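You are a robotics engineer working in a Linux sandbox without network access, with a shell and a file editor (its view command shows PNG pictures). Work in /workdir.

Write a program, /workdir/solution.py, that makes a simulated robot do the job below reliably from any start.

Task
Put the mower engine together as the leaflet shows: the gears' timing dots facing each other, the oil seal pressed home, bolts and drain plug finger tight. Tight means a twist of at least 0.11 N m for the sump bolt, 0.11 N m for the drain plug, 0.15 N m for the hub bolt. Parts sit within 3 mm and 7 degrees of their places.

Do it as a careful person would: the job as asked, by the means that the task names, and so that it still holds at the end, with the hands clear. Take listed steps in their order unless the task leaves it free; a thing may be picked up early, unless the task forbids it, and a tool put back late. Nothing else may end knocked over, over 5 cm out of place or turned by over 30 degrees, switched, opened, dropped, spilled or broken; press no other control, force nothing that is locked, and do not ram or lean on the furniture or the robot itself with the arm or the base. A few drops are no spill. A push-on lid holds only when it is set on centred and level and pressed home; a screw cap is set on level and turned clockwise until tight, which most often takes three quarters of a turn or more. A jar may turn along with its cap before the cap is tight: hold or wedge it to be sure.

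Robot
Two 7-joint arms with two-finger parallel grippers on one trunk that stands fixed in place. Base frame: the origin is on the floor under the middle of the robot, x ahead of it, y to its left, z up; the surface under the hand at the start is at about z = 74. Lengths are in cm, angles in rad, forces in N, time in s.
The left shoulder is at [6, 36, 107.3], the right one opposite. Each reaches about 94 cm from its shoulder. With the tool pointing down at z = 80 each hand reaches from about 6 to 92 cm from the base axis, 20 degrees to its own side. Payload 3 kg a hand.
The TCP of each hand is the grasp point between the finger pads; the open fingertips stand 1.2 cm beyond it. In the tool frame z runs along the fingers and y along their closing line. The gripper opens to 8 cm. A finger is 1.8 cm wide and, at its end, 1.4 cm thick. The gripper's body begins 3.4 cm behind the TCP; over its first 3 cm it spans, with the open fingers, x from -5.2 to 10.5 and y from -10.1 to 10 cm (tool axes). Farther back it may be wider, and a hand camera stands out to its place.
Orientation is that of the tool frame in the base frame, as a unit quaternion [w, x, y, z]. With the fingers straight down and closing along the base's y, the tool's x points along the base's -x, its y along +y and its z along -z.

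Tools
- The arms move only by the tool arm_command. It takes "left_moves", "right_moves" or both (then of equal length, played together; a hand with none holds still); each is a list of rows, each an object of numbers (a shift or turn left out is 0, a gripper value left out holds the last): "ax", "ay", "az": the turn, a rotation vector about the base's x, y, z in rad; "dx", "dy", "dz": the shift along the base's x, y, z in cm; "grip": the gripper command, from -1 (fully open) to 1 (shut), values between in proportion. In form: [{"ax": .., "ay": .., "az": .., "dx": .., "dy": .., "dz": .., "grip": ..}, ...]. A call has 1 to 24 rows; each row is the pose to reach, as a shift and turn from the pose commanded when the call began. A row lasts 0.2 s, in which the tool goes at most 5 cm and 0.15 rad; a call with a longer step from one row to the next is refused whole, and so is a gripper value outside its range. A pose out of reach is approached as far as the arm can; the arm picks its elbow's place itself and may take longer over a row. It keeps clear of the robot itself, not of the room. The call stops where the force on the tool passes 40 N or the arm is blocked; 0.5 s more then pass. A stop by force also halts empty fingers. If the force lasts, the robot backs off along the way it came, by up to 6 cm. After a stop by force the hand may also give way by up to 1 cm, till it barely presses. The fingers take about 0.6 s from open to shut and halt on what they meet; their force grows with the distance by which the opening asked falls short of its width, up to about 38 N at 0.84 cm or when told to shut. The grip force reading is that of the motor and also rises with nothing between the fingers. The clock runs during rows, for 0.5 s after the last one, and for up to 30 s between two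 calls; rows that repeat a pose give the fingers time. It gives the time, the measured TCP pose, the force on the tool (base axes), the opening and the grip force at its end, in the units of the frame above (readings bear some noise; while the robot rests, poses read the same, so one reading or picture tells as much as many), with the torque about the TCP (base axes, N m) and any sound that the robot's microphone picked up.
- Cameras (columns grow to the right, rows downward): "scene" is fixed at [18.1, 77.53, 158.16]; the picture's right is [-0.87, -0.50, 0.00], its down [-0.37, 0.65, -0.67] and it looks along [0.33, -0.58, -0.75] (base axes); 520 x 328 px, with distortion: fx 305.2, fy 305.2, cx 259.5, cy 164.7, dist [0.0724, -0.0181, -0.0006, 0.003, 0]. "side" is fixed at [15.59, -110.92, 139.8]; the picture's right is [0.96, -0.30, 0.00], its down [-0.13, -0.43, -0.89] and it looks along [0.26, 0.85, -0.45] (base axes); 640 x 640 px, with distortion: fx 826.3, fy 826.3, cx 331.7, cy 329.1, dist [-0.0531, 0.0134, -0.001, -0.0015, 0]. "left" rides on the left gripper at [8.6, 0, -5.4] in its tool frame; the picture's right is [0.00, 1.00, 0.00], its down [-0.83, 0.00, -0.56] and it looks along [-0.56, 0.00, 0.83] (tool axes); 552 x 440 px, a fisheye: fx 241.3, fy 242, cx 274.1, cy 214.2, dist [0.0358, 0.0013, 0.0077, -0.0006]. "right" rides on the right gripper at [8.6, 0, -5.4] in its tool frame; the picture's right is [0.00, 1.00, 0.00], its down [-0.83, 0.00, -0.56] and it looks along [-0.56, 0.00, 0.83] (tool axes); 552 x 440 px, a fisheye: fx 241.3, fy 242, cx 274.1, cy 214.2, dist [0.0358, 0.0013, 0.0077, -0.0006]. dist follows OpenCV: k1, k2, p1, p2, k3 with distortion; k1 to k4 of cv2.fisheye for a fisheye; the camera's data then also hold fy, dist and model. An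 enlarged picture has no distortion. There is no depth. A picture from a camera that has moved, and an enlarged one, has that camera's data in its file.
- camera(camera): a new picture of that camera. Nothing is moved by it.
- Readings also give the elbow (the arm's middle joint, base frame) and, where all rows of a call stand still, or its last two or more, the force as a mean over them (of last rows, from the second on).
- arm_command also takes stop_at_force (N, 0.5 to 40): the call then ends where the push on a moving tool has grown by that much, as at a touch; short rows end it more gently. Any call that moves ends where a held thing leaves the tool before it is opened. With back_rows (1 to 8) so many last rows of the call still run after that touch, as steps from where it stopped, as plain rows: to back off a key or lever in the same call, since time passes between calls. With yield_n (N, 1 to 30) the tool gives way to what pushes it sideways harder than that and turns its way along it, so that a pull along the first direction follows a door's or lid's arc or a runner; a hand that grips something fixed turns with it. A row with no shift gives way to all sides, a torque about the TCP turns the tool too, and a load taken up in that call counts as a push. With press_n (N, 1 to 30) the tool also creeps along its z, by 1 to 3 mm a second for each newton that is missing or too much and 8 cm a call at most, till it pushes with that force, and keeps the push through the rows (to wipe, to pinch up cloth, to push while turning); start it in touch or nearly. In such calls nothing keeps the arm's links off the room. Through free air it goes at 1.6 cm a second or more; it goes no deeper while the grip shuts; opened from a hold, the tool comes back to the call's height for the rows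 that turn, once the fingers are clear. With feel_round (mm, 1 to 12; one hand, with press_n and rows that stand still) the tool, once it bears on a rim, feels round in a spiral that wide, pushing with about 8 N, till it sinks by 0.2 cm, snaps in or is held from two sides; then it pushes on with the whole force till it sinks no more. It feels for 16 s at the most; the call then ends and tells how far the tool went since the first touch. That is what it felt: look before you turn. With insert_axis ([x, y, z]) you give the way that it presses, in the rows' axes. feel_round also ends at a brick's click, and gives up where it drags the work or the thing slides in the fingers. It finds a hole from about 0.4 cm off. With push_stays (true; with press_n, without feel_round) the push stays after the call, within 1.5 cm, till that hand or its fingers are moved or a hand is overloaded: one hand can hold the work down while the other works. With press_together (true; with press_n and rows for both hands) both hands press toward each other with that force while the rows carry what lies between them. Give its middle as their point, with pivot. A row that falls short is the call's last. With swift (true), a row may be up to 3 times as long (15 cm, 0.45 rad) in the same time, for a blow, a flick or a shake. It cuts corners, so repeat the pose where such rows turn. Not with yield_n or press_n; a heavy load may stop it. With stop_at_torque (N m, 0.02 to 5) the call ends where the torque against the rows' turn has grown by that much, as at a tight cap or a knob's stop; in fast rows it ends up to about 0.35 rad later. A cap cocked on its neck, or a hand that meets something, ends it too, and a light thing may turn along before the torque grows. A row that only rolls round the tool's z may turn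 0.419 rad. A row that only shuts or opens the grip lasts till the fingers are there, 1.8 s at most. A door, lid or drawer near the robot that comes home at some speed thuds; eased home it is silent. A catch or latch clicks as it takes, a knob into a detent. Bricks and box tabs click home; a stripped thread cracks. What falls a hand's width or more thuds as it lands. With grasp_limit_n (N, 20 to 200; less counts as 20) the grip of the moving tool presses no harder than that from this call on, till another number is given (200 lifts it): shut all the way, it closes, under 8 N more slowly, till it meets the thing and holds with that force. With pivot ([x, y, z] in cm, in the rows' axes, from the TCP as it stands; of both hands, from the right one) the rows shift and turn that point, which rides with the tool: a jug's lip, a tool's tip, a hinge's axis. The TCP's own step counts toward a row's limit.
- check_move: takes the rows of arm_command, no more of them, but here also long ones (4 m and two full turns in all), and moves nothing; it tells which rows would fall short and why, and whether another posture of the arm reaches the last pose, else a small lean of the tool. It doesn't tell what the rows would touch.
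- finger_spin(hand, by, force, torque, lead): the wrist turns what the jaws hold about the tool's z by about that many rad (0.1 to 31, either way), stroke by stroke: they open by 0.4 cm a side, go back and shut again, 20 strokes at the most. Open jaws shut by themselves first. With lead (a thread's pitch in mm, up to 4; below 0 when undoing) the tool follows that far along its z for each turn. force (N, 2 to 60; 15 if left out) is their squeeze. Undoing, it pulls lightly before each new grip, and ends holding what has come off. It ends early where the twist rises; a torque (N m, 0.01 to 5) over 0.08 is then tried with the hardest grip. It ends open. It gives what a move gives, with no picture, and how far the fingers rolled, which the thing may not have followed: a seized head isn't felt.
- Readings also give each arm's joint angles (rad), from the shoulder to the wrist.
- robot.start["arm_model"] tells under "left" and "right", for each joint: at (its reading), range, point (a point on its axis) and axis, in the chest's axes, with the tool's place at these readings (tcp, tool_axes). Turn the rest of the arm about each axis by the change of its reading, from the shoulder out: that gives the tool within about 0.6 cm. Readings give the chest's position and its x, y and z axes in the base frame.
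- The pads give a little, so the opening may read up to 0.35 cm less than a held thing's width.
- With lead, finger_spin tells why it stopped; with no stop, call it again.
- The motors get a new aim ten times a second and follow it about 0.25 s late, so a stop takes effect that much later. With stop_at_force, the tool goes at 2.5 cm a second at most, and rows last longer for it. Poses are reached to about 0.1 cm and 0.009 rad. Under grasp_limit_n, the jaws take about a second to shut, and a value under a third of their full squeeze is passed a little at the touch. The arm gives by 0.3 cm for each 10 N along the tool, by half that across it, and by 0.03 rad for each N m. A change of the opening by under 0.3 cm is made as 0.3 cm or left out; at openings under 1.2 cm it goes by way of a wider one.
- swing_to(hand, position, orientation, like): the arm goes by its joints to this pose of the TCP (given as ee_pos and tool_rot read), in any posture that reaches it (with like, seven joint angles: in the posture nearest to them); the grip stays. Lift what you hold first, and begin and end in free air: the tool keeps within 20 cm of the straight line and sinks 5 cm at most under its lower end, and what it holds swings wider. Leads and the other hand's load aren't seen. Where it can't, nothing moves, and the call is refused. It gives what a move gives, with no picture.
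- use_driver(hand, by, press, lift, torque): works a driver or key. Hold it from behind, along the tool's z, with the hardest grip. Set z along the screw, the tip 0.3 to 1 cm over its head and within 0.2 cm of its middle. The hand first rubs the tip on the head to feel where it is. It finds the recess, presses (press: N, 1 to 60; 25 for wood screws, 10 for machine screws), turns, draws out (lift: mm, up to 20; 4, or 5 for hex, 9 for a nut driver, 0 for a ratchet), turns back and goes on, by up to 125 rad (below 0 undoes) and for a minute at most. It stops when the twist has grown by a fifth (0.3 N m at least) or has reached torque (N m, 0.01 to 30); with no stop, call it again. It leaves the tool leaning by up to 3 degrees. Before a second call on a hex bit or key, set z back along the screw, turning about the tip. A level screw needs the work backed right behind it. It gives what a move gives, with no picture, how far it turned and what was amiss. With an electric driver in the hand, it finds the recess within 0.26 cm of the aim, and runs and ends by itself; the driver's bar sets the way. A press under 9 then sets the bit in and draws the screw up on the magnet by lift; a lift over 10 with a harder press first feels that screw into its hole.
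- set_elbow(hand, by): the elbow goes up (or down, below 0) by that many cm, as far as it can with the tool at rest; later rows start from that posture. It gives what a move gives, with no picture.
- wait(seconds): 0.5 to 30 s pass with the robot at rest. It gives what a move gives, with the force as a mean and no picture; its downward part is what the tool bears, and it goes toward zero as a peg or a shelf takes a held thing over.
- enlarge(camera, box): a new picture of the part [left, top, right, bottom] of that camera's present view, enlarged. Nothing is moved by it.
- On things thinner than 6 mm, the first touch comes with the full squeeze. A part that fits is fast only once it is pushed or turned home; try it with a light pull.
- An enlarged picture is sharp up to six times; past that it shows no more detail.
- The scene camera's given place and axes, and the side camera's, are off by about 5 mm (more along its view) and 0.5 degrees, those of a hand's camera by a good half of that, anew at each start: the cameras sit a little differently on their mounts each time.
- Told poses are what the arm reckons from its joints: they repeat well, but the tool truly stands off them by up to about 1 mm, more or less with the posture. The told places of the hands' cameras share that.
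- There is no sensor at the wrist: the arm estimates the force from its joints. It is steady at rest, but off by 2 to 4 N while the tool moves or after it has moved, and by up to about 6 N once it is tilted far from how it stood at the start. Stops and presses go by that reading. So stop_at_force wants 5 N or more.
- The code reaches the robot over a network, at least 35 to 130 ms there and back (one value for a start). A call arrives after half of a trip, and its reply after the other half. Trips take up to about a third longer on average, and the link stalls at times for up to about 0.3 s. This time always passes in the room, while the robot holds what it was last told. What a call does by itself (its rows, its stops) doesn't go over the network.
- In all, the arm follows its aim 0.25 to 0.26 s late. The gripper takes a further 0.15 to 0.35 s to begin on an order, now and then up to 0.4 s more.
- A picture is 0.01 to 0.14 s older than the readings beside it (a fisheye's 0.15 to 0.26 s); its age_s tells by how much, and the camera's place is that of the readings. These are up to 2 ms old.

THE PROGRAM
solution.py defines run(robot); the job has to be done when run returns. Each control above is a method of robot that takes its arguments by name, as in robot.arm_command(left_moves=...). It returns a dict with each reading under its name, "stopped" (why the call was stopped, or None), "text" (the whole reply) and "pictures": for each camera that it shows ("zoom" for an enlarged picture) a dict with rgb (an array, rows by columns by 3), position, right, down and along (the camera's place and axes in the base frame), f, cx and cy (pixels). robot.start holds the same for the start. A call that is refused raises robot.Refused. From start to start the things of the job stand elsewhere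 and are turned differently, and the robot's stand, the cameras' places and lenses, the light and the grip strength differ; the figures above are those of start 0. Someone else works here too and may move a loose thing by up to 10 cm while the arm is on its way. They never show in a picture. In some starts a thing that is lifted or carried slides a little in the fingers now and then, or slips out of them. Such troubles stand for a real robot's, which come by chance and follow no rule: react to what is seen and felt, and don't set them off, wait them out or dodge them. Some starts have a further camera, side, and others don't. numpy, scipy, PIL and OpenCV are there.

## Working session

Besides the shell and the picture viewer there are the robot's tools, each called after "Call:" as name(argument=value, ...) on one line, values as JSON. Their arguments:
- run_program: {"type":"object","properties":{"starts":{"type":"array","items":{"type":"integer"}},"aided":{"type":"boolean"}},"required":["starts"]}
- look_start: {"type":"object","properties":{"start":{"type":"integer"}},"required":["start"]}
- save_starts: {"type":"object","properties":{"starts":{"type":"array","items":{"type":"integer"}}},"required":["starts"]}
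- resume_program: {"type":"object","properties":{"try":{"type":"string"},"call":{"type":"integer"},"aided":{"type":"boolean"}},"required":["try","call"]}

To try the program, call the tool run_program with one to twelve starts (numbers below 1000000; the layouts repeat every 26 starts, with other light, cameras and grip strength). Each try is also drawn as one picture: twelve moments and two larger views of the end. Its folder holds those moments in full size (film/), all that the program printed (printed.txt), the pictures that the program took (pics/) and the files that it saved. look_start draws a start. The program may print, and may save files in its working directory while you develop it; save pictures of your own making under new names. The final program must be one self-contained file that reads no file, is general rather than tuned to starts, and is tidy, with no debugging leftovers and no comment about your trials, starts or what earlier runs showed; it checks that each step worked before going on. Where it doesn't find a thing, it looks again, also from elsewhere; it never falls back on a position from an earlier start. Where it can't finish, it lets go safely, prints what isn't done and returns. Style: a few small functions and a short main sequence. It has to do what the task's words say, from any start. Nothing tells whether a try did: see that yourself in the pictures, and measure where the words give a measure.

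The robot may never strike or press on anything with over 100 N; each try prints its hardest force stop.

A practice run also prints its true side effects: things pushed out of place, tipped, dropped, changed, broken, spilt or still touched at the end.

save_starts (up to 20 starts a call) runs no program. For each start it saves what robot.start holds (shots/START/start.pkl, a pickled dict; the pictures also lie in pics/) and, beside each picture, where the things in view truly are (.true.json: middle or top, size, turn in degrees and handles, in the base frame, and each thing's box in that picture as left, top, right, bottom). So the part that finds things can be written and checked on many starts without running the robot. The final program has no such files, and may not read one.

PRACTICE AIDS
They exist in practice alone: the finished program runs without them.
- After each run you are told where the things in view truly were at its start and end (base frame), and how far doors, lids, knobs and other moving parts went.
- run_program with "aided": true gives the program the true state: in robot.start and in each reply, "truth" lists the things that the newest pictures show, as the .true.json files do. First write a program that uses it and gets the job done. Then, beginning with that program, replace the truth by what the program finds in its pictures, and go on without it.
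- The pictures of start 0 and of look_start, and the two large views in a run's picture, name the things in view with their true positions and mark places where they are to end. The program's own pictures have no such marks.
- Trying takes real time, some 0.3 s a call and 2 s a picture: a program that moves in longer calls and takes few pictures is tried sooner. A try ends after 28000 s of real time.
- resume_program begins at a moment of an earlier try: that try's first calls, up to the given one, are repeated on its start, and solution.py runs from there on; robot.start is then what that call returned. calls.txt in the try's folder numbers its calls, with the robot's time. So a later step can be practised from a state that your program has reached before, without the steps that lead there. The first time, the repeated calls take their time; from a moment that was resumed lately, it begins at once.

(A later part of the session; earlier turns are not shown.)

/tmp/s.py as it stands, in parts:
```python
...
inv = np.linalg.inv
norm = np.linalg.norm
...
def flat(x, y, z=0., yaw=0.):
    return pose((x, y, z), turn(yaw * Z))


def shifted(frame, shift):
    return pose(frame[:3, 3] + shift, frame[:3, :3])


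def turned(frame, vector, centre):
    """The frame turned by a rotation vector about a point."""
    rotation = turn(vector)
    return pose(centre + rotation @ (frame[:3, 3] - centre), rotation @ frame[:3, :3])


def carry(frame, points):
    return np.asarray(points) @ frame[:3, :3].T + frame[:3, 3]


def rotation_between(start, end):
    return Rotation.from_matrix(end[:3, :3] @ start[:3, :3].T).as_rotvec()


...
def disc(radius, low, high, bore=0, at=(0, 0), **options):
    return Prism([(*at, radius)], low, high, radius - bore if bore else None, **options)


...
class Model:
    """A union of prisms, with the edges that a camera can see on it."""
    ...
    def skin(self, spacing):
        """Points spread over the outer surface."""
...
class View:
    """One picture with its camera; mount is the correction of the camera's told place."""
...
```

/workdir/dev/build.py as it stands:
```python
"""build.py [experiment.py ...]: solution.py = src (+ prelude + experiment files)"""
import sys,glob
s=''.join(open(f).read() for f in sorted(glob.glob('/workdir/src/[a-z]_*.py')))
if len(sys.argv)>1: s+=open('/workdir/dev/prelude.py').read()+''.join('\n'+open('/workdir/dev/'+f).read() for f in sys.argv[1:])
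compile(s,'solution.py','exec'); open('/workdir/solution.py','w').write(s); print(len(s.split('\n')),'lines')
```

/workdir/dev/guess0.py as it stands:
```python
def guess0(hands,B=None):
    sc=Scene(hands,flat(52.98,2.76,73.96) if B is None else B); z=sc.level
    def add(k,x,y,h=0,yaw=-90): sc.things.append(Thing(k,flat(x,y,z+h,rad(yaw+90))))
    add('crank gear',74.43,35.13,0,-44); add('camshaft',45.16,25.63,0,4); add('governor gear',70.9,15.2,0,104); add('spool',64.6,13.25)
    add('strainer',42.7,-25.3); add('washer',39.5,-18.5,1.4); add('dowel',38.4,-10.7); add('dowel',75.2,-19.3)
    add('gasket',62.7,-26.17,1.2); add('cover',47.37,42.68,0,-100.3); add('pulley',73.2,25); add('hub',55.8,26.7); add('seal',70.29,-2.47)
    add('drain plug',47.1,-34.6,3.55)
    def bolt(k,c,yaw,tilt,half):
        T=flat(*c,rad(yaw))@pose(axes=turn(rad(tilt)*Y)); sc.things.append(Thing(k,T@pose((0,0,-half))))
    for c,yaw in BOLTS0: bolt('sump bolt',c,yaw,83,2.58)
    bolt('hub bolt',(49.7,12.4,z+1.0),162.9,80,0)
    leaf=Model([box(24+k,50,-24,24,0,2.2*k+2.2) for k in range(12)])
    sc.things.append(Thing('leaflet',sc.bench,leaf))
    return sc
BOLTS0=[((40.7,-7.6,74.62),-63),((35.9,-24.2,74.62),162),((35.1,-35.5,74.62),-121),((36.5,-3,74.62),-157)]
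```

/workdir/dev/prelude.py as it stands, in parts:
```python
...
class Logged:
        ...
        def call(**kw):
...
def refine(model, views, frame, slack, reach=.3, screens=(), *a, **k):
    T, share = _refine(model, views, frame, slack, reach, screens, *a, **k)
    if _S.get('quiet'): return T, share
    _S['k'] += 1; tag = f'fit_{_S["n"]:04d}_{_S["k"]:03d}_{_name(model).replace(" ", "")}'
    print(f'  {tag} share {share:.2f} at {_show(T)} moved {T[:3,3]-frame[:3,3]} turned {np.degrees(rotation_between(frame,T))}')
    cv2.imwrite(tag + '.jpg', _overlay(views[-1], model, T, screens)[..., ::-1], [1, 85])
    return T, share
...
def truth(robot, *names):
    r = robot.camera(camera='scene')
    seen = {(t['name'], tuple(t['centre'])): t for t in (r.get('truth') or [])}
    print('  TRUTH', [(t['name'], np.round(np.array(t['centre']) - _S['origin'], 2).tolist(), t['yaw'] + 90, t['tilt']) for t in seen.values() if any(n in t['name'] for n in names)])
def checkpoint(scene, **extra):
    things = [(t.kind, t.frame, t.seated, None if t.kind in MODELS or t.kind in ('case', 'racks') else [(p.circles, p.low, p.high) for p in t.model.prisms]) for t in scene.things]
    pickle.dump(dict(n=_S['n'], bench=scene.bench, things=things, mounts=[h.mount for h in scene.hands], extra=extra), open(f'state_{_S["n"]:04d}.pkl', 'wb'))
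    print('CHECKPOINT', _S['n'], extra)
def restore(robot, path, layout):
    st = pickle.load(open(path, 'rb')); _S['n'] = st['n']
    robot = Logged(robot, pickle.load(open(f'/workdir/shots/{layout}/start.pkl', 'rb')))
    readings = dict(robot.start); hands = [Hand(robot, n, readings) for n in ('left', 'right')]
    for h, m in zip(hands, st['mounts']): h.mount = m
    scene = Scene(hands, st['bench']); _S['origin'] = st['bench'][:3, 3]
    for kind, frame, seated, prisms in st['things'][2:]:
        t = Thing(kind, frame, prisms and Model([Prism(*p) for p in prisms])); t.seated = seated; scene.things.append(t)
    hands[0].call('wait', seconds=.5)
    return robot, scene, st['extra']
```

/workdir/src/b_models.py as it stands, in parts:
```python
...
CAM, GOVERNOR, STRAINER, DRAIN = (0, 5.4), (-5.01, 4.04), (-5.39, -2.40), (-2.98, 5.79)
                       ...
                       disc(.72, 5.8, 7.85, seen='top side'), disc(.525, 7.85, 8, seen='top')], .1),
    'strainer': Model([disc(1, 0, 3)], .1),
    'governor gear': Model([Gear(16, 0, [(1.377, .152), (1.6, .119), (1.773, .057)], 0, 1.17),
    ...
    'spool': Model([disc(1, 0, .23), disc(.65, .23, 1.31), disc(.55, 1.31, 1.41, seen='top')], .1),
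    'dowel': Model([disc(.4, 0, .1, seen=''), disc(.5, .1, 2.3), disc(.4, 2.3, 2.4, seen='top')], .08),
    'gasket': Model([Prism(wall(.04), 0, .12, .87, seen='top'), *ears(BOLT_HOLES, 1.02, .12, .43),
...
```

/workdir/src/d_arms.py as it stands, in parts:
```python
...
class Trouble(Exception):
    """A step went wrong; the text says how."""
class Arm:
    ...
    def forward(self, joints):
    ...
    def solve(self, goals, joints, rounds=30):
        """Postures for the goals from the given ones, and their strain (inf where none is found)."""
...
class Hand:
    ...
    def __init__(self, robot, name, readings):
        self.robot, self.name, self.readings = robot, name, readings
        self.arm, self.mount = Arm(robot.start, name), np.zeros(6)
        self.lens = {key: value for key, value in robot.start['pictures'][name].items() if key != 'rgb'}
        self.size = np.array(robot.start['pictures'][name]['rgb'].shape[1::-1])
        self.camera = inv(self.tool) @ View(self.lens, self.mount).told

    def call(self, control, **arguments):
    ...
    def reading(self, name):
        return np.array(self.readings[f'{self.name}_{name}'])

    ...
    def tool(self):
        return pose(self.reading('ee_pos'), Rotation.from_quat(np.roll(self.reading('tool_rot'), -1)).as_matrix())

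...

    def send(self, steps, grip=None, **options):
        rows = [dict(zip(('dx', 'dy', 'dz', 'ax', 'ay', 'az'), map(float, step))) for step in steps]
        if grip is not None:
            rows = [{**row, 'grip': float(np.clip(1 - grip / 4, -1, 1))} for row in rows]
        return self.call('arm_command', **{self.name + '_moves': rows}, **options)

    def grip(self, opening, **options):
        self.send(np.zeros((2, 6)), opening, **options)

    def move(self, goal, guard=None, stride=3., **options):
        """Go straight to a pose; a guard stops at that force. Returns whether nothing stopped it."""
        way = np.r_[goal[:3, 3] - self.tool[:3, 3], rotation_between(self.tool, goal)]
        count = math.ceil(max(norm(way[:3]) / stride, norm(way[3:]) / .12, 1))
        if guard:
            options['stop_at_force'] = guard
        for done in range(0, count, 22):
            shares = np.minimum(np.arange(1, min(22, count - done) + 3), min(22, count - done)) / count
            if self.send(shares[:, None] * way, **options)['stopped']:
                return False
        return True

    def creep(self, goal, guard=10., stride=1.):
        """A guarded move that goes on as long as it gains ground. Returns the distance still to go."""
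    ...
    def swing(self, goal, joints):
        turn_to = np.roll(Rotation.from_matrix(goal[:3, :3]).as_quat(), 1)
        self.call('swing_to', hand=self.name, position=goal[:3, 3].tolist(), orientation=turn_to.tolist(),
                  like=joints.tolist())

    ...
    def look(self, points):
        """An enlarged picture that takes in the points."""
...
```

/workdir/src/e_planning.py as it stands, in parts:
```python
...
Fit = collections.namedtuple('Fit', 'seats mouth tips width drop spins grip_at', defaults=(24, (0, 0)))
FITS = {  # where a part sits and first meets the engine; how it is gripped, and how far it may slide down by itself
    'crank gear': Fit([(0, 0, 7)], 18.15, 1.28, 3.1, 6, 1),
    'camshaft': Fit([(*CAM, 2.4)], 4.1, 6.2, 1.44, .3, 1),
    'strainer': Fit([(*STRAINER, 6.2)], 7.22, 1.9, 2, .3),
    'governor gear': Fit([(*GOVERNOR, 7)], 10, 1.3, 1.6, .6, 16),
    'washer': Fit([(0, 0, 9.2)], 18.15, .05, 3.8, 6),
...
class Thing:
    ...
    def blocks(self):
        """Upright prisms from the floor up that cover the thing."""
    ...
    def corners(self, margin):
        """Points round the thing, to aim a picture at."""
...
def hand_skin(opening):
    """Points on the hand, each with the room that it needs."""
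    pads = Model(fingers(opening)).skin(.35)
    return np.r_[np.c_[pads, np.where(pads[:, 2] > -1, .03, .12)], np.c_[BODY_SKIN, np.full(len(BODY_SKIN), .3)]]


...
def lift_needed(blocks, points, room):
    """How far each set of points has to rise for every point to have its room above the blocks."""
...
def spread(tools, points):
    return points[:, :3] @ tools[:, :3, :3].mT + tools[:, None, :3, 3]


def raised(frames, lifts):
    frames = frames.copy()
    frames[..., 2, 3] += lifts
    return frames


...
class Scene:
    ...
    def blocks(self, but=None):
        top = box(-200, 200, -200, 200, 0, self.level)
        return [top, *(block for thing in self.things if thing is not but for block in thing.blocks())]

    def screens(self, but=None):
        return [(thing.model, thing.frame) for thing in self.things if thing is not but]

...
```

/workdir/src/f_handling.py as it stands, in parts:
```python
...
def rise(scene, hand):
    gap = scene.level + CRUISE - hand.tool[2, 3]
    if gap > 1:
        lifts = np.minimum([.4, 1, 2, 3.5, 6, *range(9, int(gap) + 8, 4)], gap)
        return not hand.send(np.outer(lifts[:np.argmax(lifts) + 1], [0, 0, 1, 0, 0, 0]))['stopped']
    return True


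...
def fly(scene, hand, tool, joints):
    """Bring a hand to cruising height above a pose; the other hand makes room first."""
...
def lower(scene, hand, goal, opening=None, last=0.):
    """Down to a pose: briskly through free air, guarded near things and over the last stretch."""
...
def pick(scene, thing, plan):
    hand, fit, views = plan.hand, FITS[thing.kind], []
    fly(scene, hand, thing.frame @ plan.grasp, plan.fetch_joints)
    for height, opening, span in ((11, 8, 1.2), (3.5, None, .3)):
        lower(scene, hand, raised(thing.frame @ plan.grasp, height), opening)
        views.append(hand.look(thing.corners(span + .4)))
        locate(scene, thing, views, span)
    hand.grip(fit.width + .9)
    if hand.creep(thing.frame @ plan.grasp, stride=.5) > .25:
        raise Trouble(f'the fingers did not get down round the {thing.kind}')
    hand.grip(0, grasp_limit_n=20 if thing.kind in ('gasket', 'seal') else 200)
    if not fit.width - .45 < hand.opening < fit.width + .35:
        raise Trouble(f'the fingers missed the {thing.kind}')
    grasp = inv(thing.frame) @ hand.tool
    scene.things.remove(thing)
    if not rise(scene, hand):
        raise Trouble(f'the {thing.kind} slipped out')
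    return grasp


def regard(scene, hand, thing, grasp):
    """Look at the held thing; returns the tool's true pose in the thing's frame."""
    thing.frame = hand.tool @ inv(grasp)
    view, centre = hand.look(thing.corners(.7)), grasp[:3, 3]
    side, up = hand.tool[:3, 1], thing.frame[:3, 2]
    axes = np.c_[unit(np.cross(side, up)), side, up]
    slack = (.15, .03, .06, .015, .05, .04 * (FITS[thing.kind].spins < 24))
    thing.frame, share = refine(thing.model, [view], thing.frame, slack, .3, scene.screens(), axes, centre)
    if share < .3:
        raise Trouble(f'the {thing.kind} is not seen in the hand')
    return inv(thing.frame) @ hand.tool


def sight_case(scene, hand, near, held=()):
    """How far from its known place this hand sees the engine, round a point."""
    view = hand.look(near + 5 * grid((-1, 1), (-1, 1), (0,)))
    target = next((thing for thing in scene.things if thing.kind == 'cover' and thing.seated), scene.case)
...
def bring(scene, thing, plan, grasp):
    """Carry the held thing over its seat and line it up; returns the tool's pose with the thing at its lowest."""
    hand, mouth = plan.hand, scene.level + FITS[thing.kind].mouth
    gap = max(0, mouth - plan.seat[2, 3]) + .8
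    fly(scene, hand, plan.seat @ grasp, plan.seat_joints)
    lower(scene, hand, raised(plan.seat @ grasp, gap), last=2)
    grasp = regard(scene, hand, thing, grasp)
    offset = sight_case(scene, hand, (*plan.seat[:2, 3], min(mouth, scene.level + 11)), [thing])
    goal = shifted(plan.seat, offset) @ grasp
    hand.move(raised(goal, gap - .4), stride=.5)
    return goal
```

View /tmp/m.png

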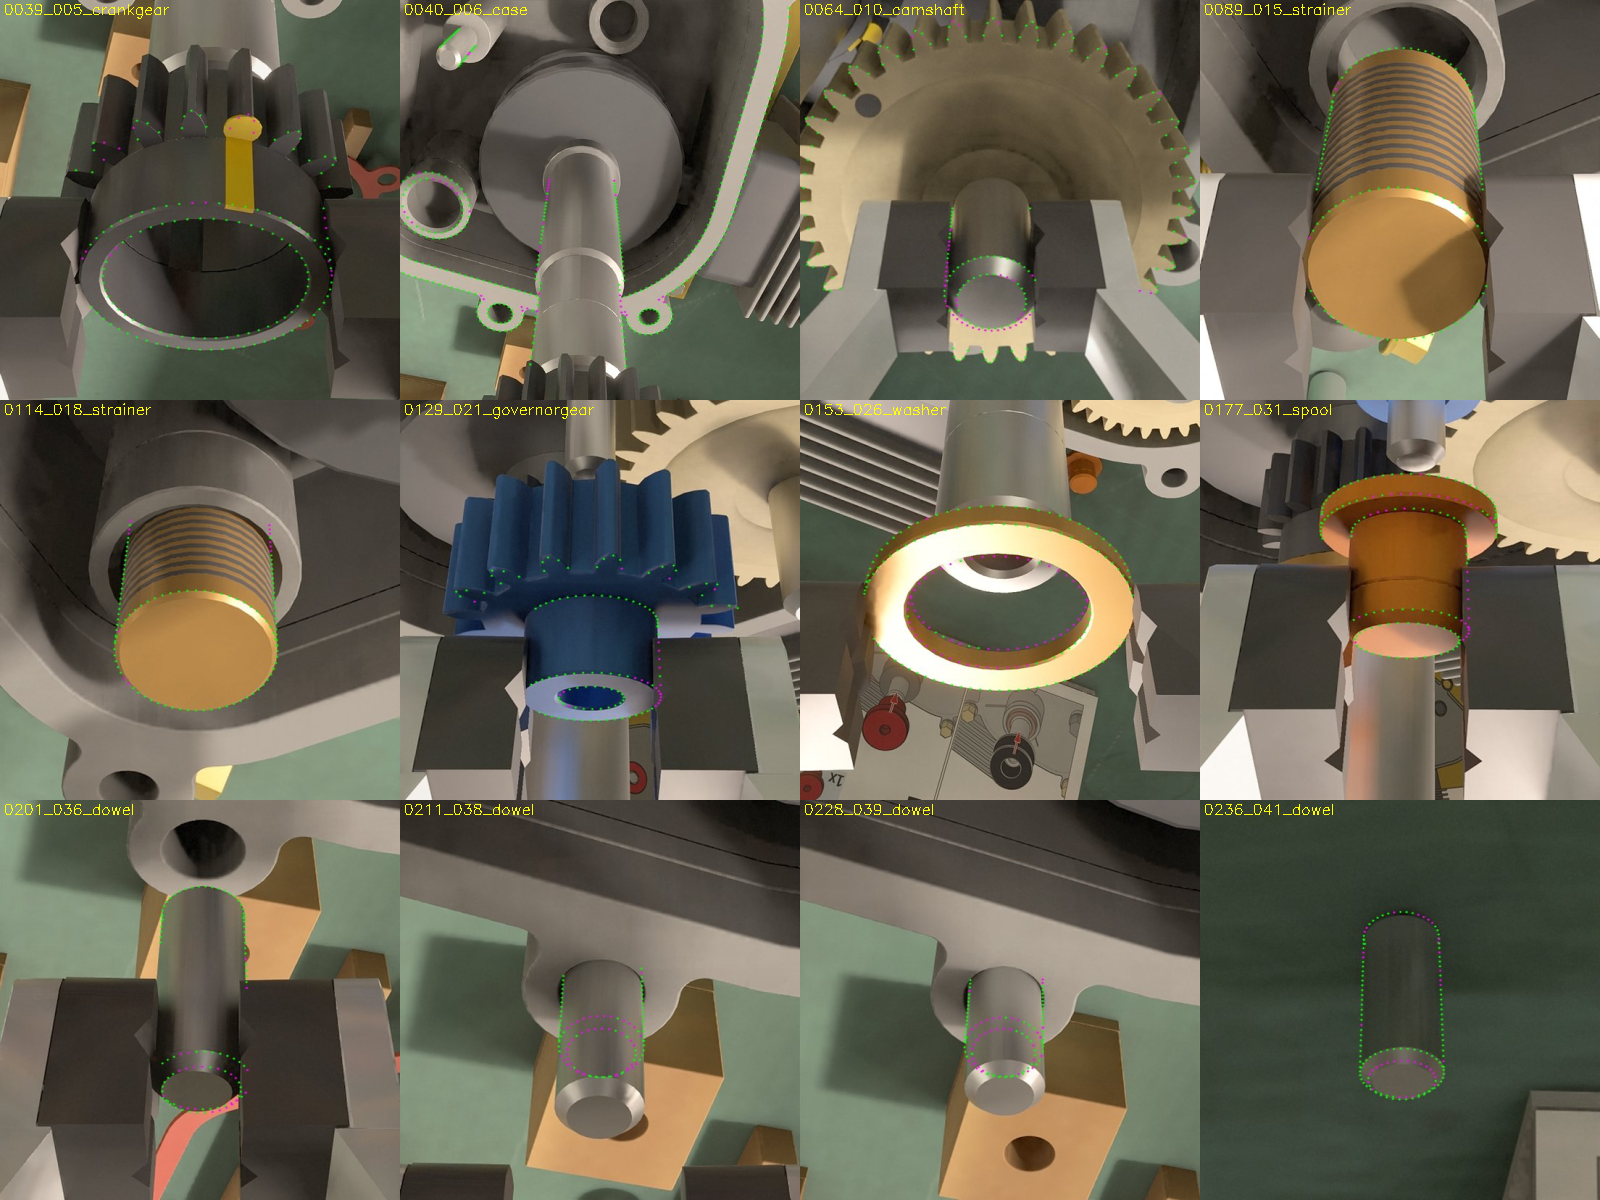

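```bash
cd /workdir && ls runs/011_start0/*.pkl && python3 - <<'E'
s=open('src/d_arms.py').read()
s=s.replace("""        self.camera = inv(self.tool) @ View(self.lens, self.mount).told
""","""        self.camera, self.aim = inv(self.tool) @ View(self.lens, self.mount).told, self.tool
""")
a=s.index("    def send("); b=s.index("    def grip(")
s=s[:a]+'''    def note_aim(self, aim, reply):
        """Keep track of the commanded pose; after a stop it is the measured one."""
        near = norm((aim - self.tool)[:3, 3]) < .3 and norm(rotation_between(aim, self.tool)) < .03
        self.aim = aim if near and not reply['stopped'] else self.tool
        return not reply['stopped']

    def send(self, steps, grip=None, **options):
        """Play rows of shift and turn; returns whether nothing stopped them."""
        rows = [dict(zip(('dx', 'dy', 'dz', 'ax', 'ay', 'az'), map(float, step))) for step in steps]
        if grip is not None:
            rows = [{**row, 'grip': float(np.clip(1 - grip / 4, -1, 1))} for row in rows]
        reply = self.call('arm_command', **{self.name + '_moves': rows}, **options)
        aim = shifted(turned(self.aim, steps[-1][3:], self.aim[:3, 3]), steps[-1][:3])
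        return self.note_aim(self.tool if 'press_n' in options else aim, reply)

'''+s[b:]
s=s.replace("way = np.r_[goal[:3, 3] - self.tool[:3, 3], rotation_between(self.tool, goal)]","way = np.r_[goal[:3, 3] - self.aim[:3, 3], rotation_between(self.aim, goal)]")
s=s.replace("""            if self.send(shares[:, None] * way, **options)['stopped']:""","""            if not self.send(shares[:, None] * way, **options):""")
s=s.replace("""        self.call('swing_to', hand=self.name, position=goal[:3, 3].tolist(), orientation=turn_to.tolist(),
                  like=joints.tolist())""","""        reply = self.call('swing_to', hand=self.name, position=goal[:3, 3].tolist(), orientation=turn_to.tolist(),
                          like=joints.tolist())
        return self.note_aim(goal, reply)""")
open('src/d_arms.py','w').write(s)

s=open('src/b_models.py').read()
s=s.replace("Model([disc(.4, 0, .1, seen=''), disc(.5, .1, 2.3), disc(.4, 2.3, 2.4, seen='top')], .08)","Model([disc(.35, 0, .15, seen=''), disc(.5, .15, 2.25), disc(.35, 2.25, 2.4, seen='top')], .08)")
s=s.replace("Model([disc(1, 0, 3)], .1)","Model([disc(.92, 0, .08, seen=''), disc(1, .08, 2.92), disc(.92, 2.92, 3, seen='top')], .1)")
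open('src/b_models.py','w').write(s)

s=open('src/e_planning.py').read()
s=s.replace("Fit([(*STRAINER, 6.2)]","Fit([(*STRAINER, 5.8)]")
open('src/e_planning.py','w').write(s)

s=open('src/f_handling.py').read()
s=s.replace("""        return not hand.send(np.outer(lifts[:np.argmax(lifts) + 1], [0, 0, 1, 0, 0, 0]))['stopped']
    return True
""","""        hand.send(np.outer(lifts[:np.argmax(lifts) + 1], [0, 0, 1, 0, 0, 0]))
""")
s=s.replace("""    if not rise(scene, hand):
        raise Trouble(f'the {thing.kind} slipped out')
    return grasp
""",'''    return grasp


def ferry(scene, hand, thing, grasp, goal, joints):
    """Carry the held thing to above a tool pose, as low as the things on the way allow."""
    start, end = hand.reading('joint angles'), hand.arm.solve(goal[None], joints[None])[0][0]
    legs = math.ceil(max(norm(goal[:3, 3] - hand.tool[:3, 3]) / 9, abs(end - start).max() / .5))
    postures = np.linspace(start, end, 6 * legs + 1)
    tools = hand.arm.forward(postures)[0]
    tools[0], tools[-1] = hand.aim, goal
    tools[:-1, 2, 3] = hand.aim[2, 3]
    points = np.r_[hand_skin(round(hand.opening, 1))[:, :3], carry(inv(grasp), thing.model.skin(.8))]
    lifts = lift_needed(scene.blocks(), spread(tools, points), np.full(len(points), 1.8))
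    heights = np.maximum.accumulate(tools[:, 2, 3] + lifts)[[*range(6, len(tools), 6), -1]]
    tools = raised(tools[::6], heights - tools[::6, 2, 3])
    postures = hand.arm.solve(tools, postures[::6])[0]
    if not (hand.move(tools[0], stride=1) and all(map(hand.swing, tools[1:], postures[1:]))):
        raise Trouble(f'the {thing.kind} slipped out')
''')
s=s.replace("""    slack = (.15, .03, .06, .015, .05, .04 * (FITS[thing.kind].spins < 24))
    thing.frame, share = refine(thing.model, [view], thing.frame, slack, .3, scene.screens(), axes, centre)
""","""    spin = .04 * (FITS[thing.kind].spins < 24)
    steady, loose = (refine(thing.model, [view], thing.frame, slack, reach, scene.screens(), axes, centre)
                     for slack, reach in (((.12, .06, .04, 0, 0, spin), .25), ((.2, .06, .2, .04, .08, spin), .5)))
    thing.frame, share = loose if loose[1] > steady[1] + .06 else steady
""")
s=s.replace("""    fly(scene, hand, plan.seat @ grasp, plan.seat_joints)
    lower(scene, hand, raised(plan.seat @ grasp, gap), last=2)
""","""    ferry(scene, hand, thing, grasp, raised(plan.seat @ grasp, gap), plan.seat_joints)
    lower(scene, hand, raised(plan.seat @ grasp, gap), last=2)
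""")
open('src/f_handling.py','w').write(s)
s=open('dev/prelude.py').read()
s=s.replace("    hands[0].call('wait', seconds=.5)\n","    hands[0].call('wait', seconds=.5)\n    for h in hands: h.aim = h.tool\n")
open('dev/prelude.py','w').write(s)
E
cat > dev/x2.py <<'E'
def start0(robot, scene, kind, k=0, yaw=0.):
    fit = FITS[kind]; seat = scene.bench @ flat(*fit.seats[k], yaw)
    print('=====', kind)
    plans = [(scene.plan(t, seat), t) for t in scene.things if t.kind == kind and not t.seated]
    plan, thing = min((p for p in plans if p[0]), key=lambda p: p[0].cost)
    print('  plan', plan.cost, plan.hand.name, 'drop', plan.seat[2, 3] - seat[2, 3])
    grasp = pick(scene, thing, plan)
    goal = bring(scene, thing, plan, grasp); truth(robot, kind)
    return plan.hand, thing, goal, raised(plan.seat, seat[2, 3] - plan.seat[2, 3])
def end0(robot, scene, hand, thing, seat):
    hand.grip(FITS[thing.kind].width + .7); hand.move(raised(hand.tool, 2), stride=.5); truth(robot, thing.kind)
    thing.frame = seat; thing.seated = True; scene.things.append(thing)
    v = hand.look(thing.corners(1))
    refine(thing.model, [v], thing.frame, (.05, .05, .5, 0, 0, .05 * (FITS[thing.kind].spins < 24)), .7, scene.screens(thing))
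    rise(scene, hand); checkpoint(scene, done=thing.kind)
def run(robot):
    robot, scene, _ = restore(robot, '/workdir/runs/011_start0/state_0187.pkl', 0)
    try:
        for k in (0, 1):
            hand, thing, goal, seat = start0(robot, scene, 'dowel', k)
            hand.creep(goal, 10, .25); truth(robot, 'dowel')
            for f in (15, 30):
                hand.send(np.zeros((8, 6)), press_n=f, insert_axis=[0, 0, -1], **({'feel_round': 1} if k else {})); truth(robot, 'dowel')
            if hand.tool[2, 3] > goal[2, 3] + .2:
                hand.move(raised(hand.tool, -1.8), stride=.15); truth(robot, 'dowel')
            if hand.tool[2, 3] > goal[2, 3] + .2:
                hand.move(raised(hand.tool, -2.2), stride=.45); truth(robot, 'dowel')
            end0(robot, scene, hand, thing, seat)
        for kind in ('gasket', 'cover'):
            hand, thing, goal, seat = start0(robot, scene, kind)
            print('left', hand.creep(goal, 10, .25)); truth(robot, kind)
            end0(robot, scene, hand, thing, seat)
    except (Trouble, robot.Refused) as e:
        print('TROUBLE', e)
E
python3 dev/build.py guess0.py x2.py
cat > dev/log.sh <<'E'
#!/bin/bash
# log.sh RUN [regex] : compact log
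sed -E 's/ M\[[^]]*\]//; s/ q \[[^]]*\]//; s/(the commanded pose|\(the readings are from).*//; s/, 0\.0, 0\.0, 0\.0\]/]/; s/-0\.0([],])/0.0\1/g; s/, 0\.0, 0\.0, 0\.0\]/]/; s/the force on the tool changed by as much as was asked/TOUCH/; s/stop_at_force/saf/' /workdir/runs/$1*/printed.txt | grep -E "${2:-.}" | cut -c1-${3:-250}
E
chmod +x dev/log.sh
```

```text
runs/011_start0/state_0023.pkl
runs/011_start0/state_0050.pkl
runs/011_start0/state_0074.pkl
runs/011_start0/state_0115.pkl
runs/011_start0/state_0139.pkl
runs/011_start0/state_0163.pkl
runs/011_start0/state_0187.pkl
runs/011_start0/state_0229.pkl
runs/011_start0/views.pkl
1056 lines
```

Call:
resume_program(try="011_start0", call=187, aided=true)

```text
start 0: the program ran to its end; ended at 495 s after 119 calls; force stops 4, the hardest at 74 N; side effects: en sump is still touched; picture: runs/012_start0/film.png
truly, at the start (base frame, cm): crank gear middle [74.5, 35.2, 75.1], turned -44.0 degrees; camshaft middle [45.2, 25.7, 78.0], turned 4.0 degrees; governor gear middle [70.9, 15.2, 75.1], turned 104.0 degrees; governor spool middle [64.6, 13.3, 74.7], turned 79.0 degrees; oil strainer middle [42.7, -25.3, 75.5], turned -86.0 degrees; thrust washer middle [39.5, -18.5, 75.5], turned -90.0 degrees; dowel pin middle [75.2, -19.3, 75.2], turned -74.0 degrees; dowel pin middle [38.4, -10.7, 75.2], turned 82.0 degrees; sump gasket middle [61.1, -23.8, 75.3], turned -90.0 degrees; sump cover middle [46.2, 45.4, 76.6], turned -100.0 degrees; drive pulley middle [73.2, 25.0, 74.9], turned 44.0 degrees; drive hub middle [55.9, 26.7, 75.6], turned -152.0 degrees; oil seal middle [70.3, -2.4, 74.4], turned -92.0 degrees; sump bolt middle [35.9, -24.2, 74.6], turned -108.0 degrees; sump bolt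 middle [35.1, -35.5, 74.6], turned -31.0 degrees; sump bolt middle [40.7, -7.6, 74.7], turned 27.0 degrees
truly, at the end (base frame, cm): crank gear middle [53.0, 2.8, 82.1], turned -90.0 degrees; camshaft middle [53.0, 8.2, 80.4], turned -91.0 degrees; governor gear middle [48.0, 6.9, 82.1], turned 68.0 degrees; governor spool middle [48.0, 6.9, 83.8], turned -161.0 degrees; oil strainer middle [47.6, 0.4, 81.3], turned -26.0 degrees; thrust washer middle [53.0, 2.8, 83.3], turned -49.0 degrees; dowel pin middle [52.1, 13.9, 82.0], turned 43.0 degrees; dowel pin middle [51.1, -3.6, 82.6], turned -11.0 degrees; sump gasket middle [51.1, 4.4, 83.1], turned -83.0 degrees; sump cover middle [51.3, 4.6, 92.5], turned -89.0 degrees; drive pulley middle [73.2, 25.0, 74.9], turned 44.0 degrees; drive hub middle [55.9, 26.7, 75.6], turned -152.0 degrees; oil seal middle [70.3, -2.4, 74.4], turned -92.0 degrees; sump bolt middle [35.9, -24.2, 74.6], turned -108.0 degrees; sump bolt middle [35.1, -35.5, 74.6], turned -31.0 degrees; sump bolt middle [40.7, -7.6, 74.7], turned 27.0 degrees
cover share 0.83 at [-5.614 40.001  0.031] yaw -10.2 axis [0. 0. 1.] moved [ 0.007 -0.046  0.031] turned [0.    0.    0.111]
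   293 t474 arm_c l 4x[0.01, 0.07, -4.99, 0.0, -0.0, 0.0]  -> [-5.65, 39.96, 11.01] side 65 tilt 15.0 F[-1.2, 2.5, -0.3] M[-0.26, -0.17, -0.02] o7.97 g0.1
   294 t476 arm_c l 5x[0.0, 0.0, -2.48, -0.0, 0.0, 0.0] {'stop_at_force': 10.0} -> [-5.61, 39.97, 8.49] side 65 tilt 15.0 F[-1.3, -0.3, -1.6] M[-0.06, -0.1, 0.06] o7.97 g0.1
  fit_0295_020_cover share 0.80 at [-5.615 39.995  0.066] yaw -10.2 axis [0. 0. 1.] moved [-0.031 -0.006  0.034] turned [ 0.     0.    -0.252]
   296 t478 arm_c l 2x[0.0, 0.0, 0.0, 0.0, 0.0, 0.0] g5.3  -> [-5.61, 39.97, 8.49] side 65 tilt 15.0 F[-1.3, -0.3, -1.6] M[-0.05, -0.09, 0.06] o5.28 g0.0
   297 t481 arm_c l 9x[-0.0, -0.01, -3.47, 0.0, 0.0, -0.0] {'stop_at_force': 10.0} -> [-5.58, 39.94, 5.1] side 65 tilt 15.0 F[-0.7, -0.7, -1.2] M[0.11, -0.1, -0.06] o5.28 g0.1
   298 t483 arm_c l 2x[0.0, 0.0, 0.0, 0.0, 0.0, 0.0] g0.0 {'grasp_limit_n': 200} -> [-5.6, 39.96, 5.0] side 65 tilt 15.1 F[0.1, -2.1, -1.0] M[-0.03, -0.26, -0.06] o4.37 g37.7
   299 t485 arm_c l 7x[0.0, 0.0, 4.96, 0.0, 0.0, 0.0]  -> [-5.62, 39.96, 9.99] side 65 tilt 15.1 F[-0.3, 0.3, -6.3] M[0.01, -0.2, 0.01] o4.37 g38.1
   300 t487 swing l   -> [-1.43, 33.49, 10.04] side 67 tilt 14.0 F[-2.6, 1.3, -7.3] M[-0.13, -0.25, 0.04] o4.37 g38.3 dq 0.01 q [-0.082, 0.218, 0.037, 2.461, 0.382, 0.604, -2.354]
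   301 t488 swing l   -> [1.3, 25.83, 16.15] side 69 tilt 13.7 F[-2.2, 0.8, -8.0] M[-0.13, -0.23, 0.02] o4.37 g38.4 dq 0.07 q [0.014, 0.133, 0.087, 2.379, 0.332, 0.724, -2.103]
   302 t490 swing l   -> [2.7, 17.52, 24.95] side 71 tilt 13.9 F[-3.8, -0.3, -8.3] M[-0.16, -0.36, 0.03] o4.37 g38.3 dq 0.15 q [0.093, 0.037, 0.152, 2.248, 0.304, 0.902, -1.855]
   303 t491 swing l   -> [2.22, 8.7, 24.91] side 73 tilt 14.2 F[-1.0, 0.0, -6.1] M[-0.06, -0.17, 0.03] o4.37 g37.8 dq 0.01 q [0.38, 0.093, 0.024, 2.185, 0.323, 0.859, -1.682]
   304 t492 swing l   -> [0.04, 0.01, 25.0] side 75 tilt 15.1 F[0.8, 2.1, -7.7] M[-0.27, 0.0, -0.04] o4.37 g38.2 dq 0.08 q [0.461, 0.145, 0.103, 2.128, 0.328, 0.82, -1.491]
   305 t493 arm_c l 3x[0.0, 0.0, -2.11, 0.0, 0.0, 0.0]  -> [0.01, 0.03, 22.83] side 75 tilt 15.1 F[-0.4, 0.4, -7.0] M[-0.1, 0.02, -0.07] o4.37 g38.1
   306 t495 arm_c l 4x[0.0, 0.0, -2.0, 0.0, 0.0, 0.0] {'stop_at_force': 10.0} -> [0.09, 0.04, 21.19] side 75 tilt 15.0 F[-2.0, 1.0, 0.6] M[-0.13, -0.28, 0.14] o4.37 g38.1
TROUBLE the hand met something on its way down
```

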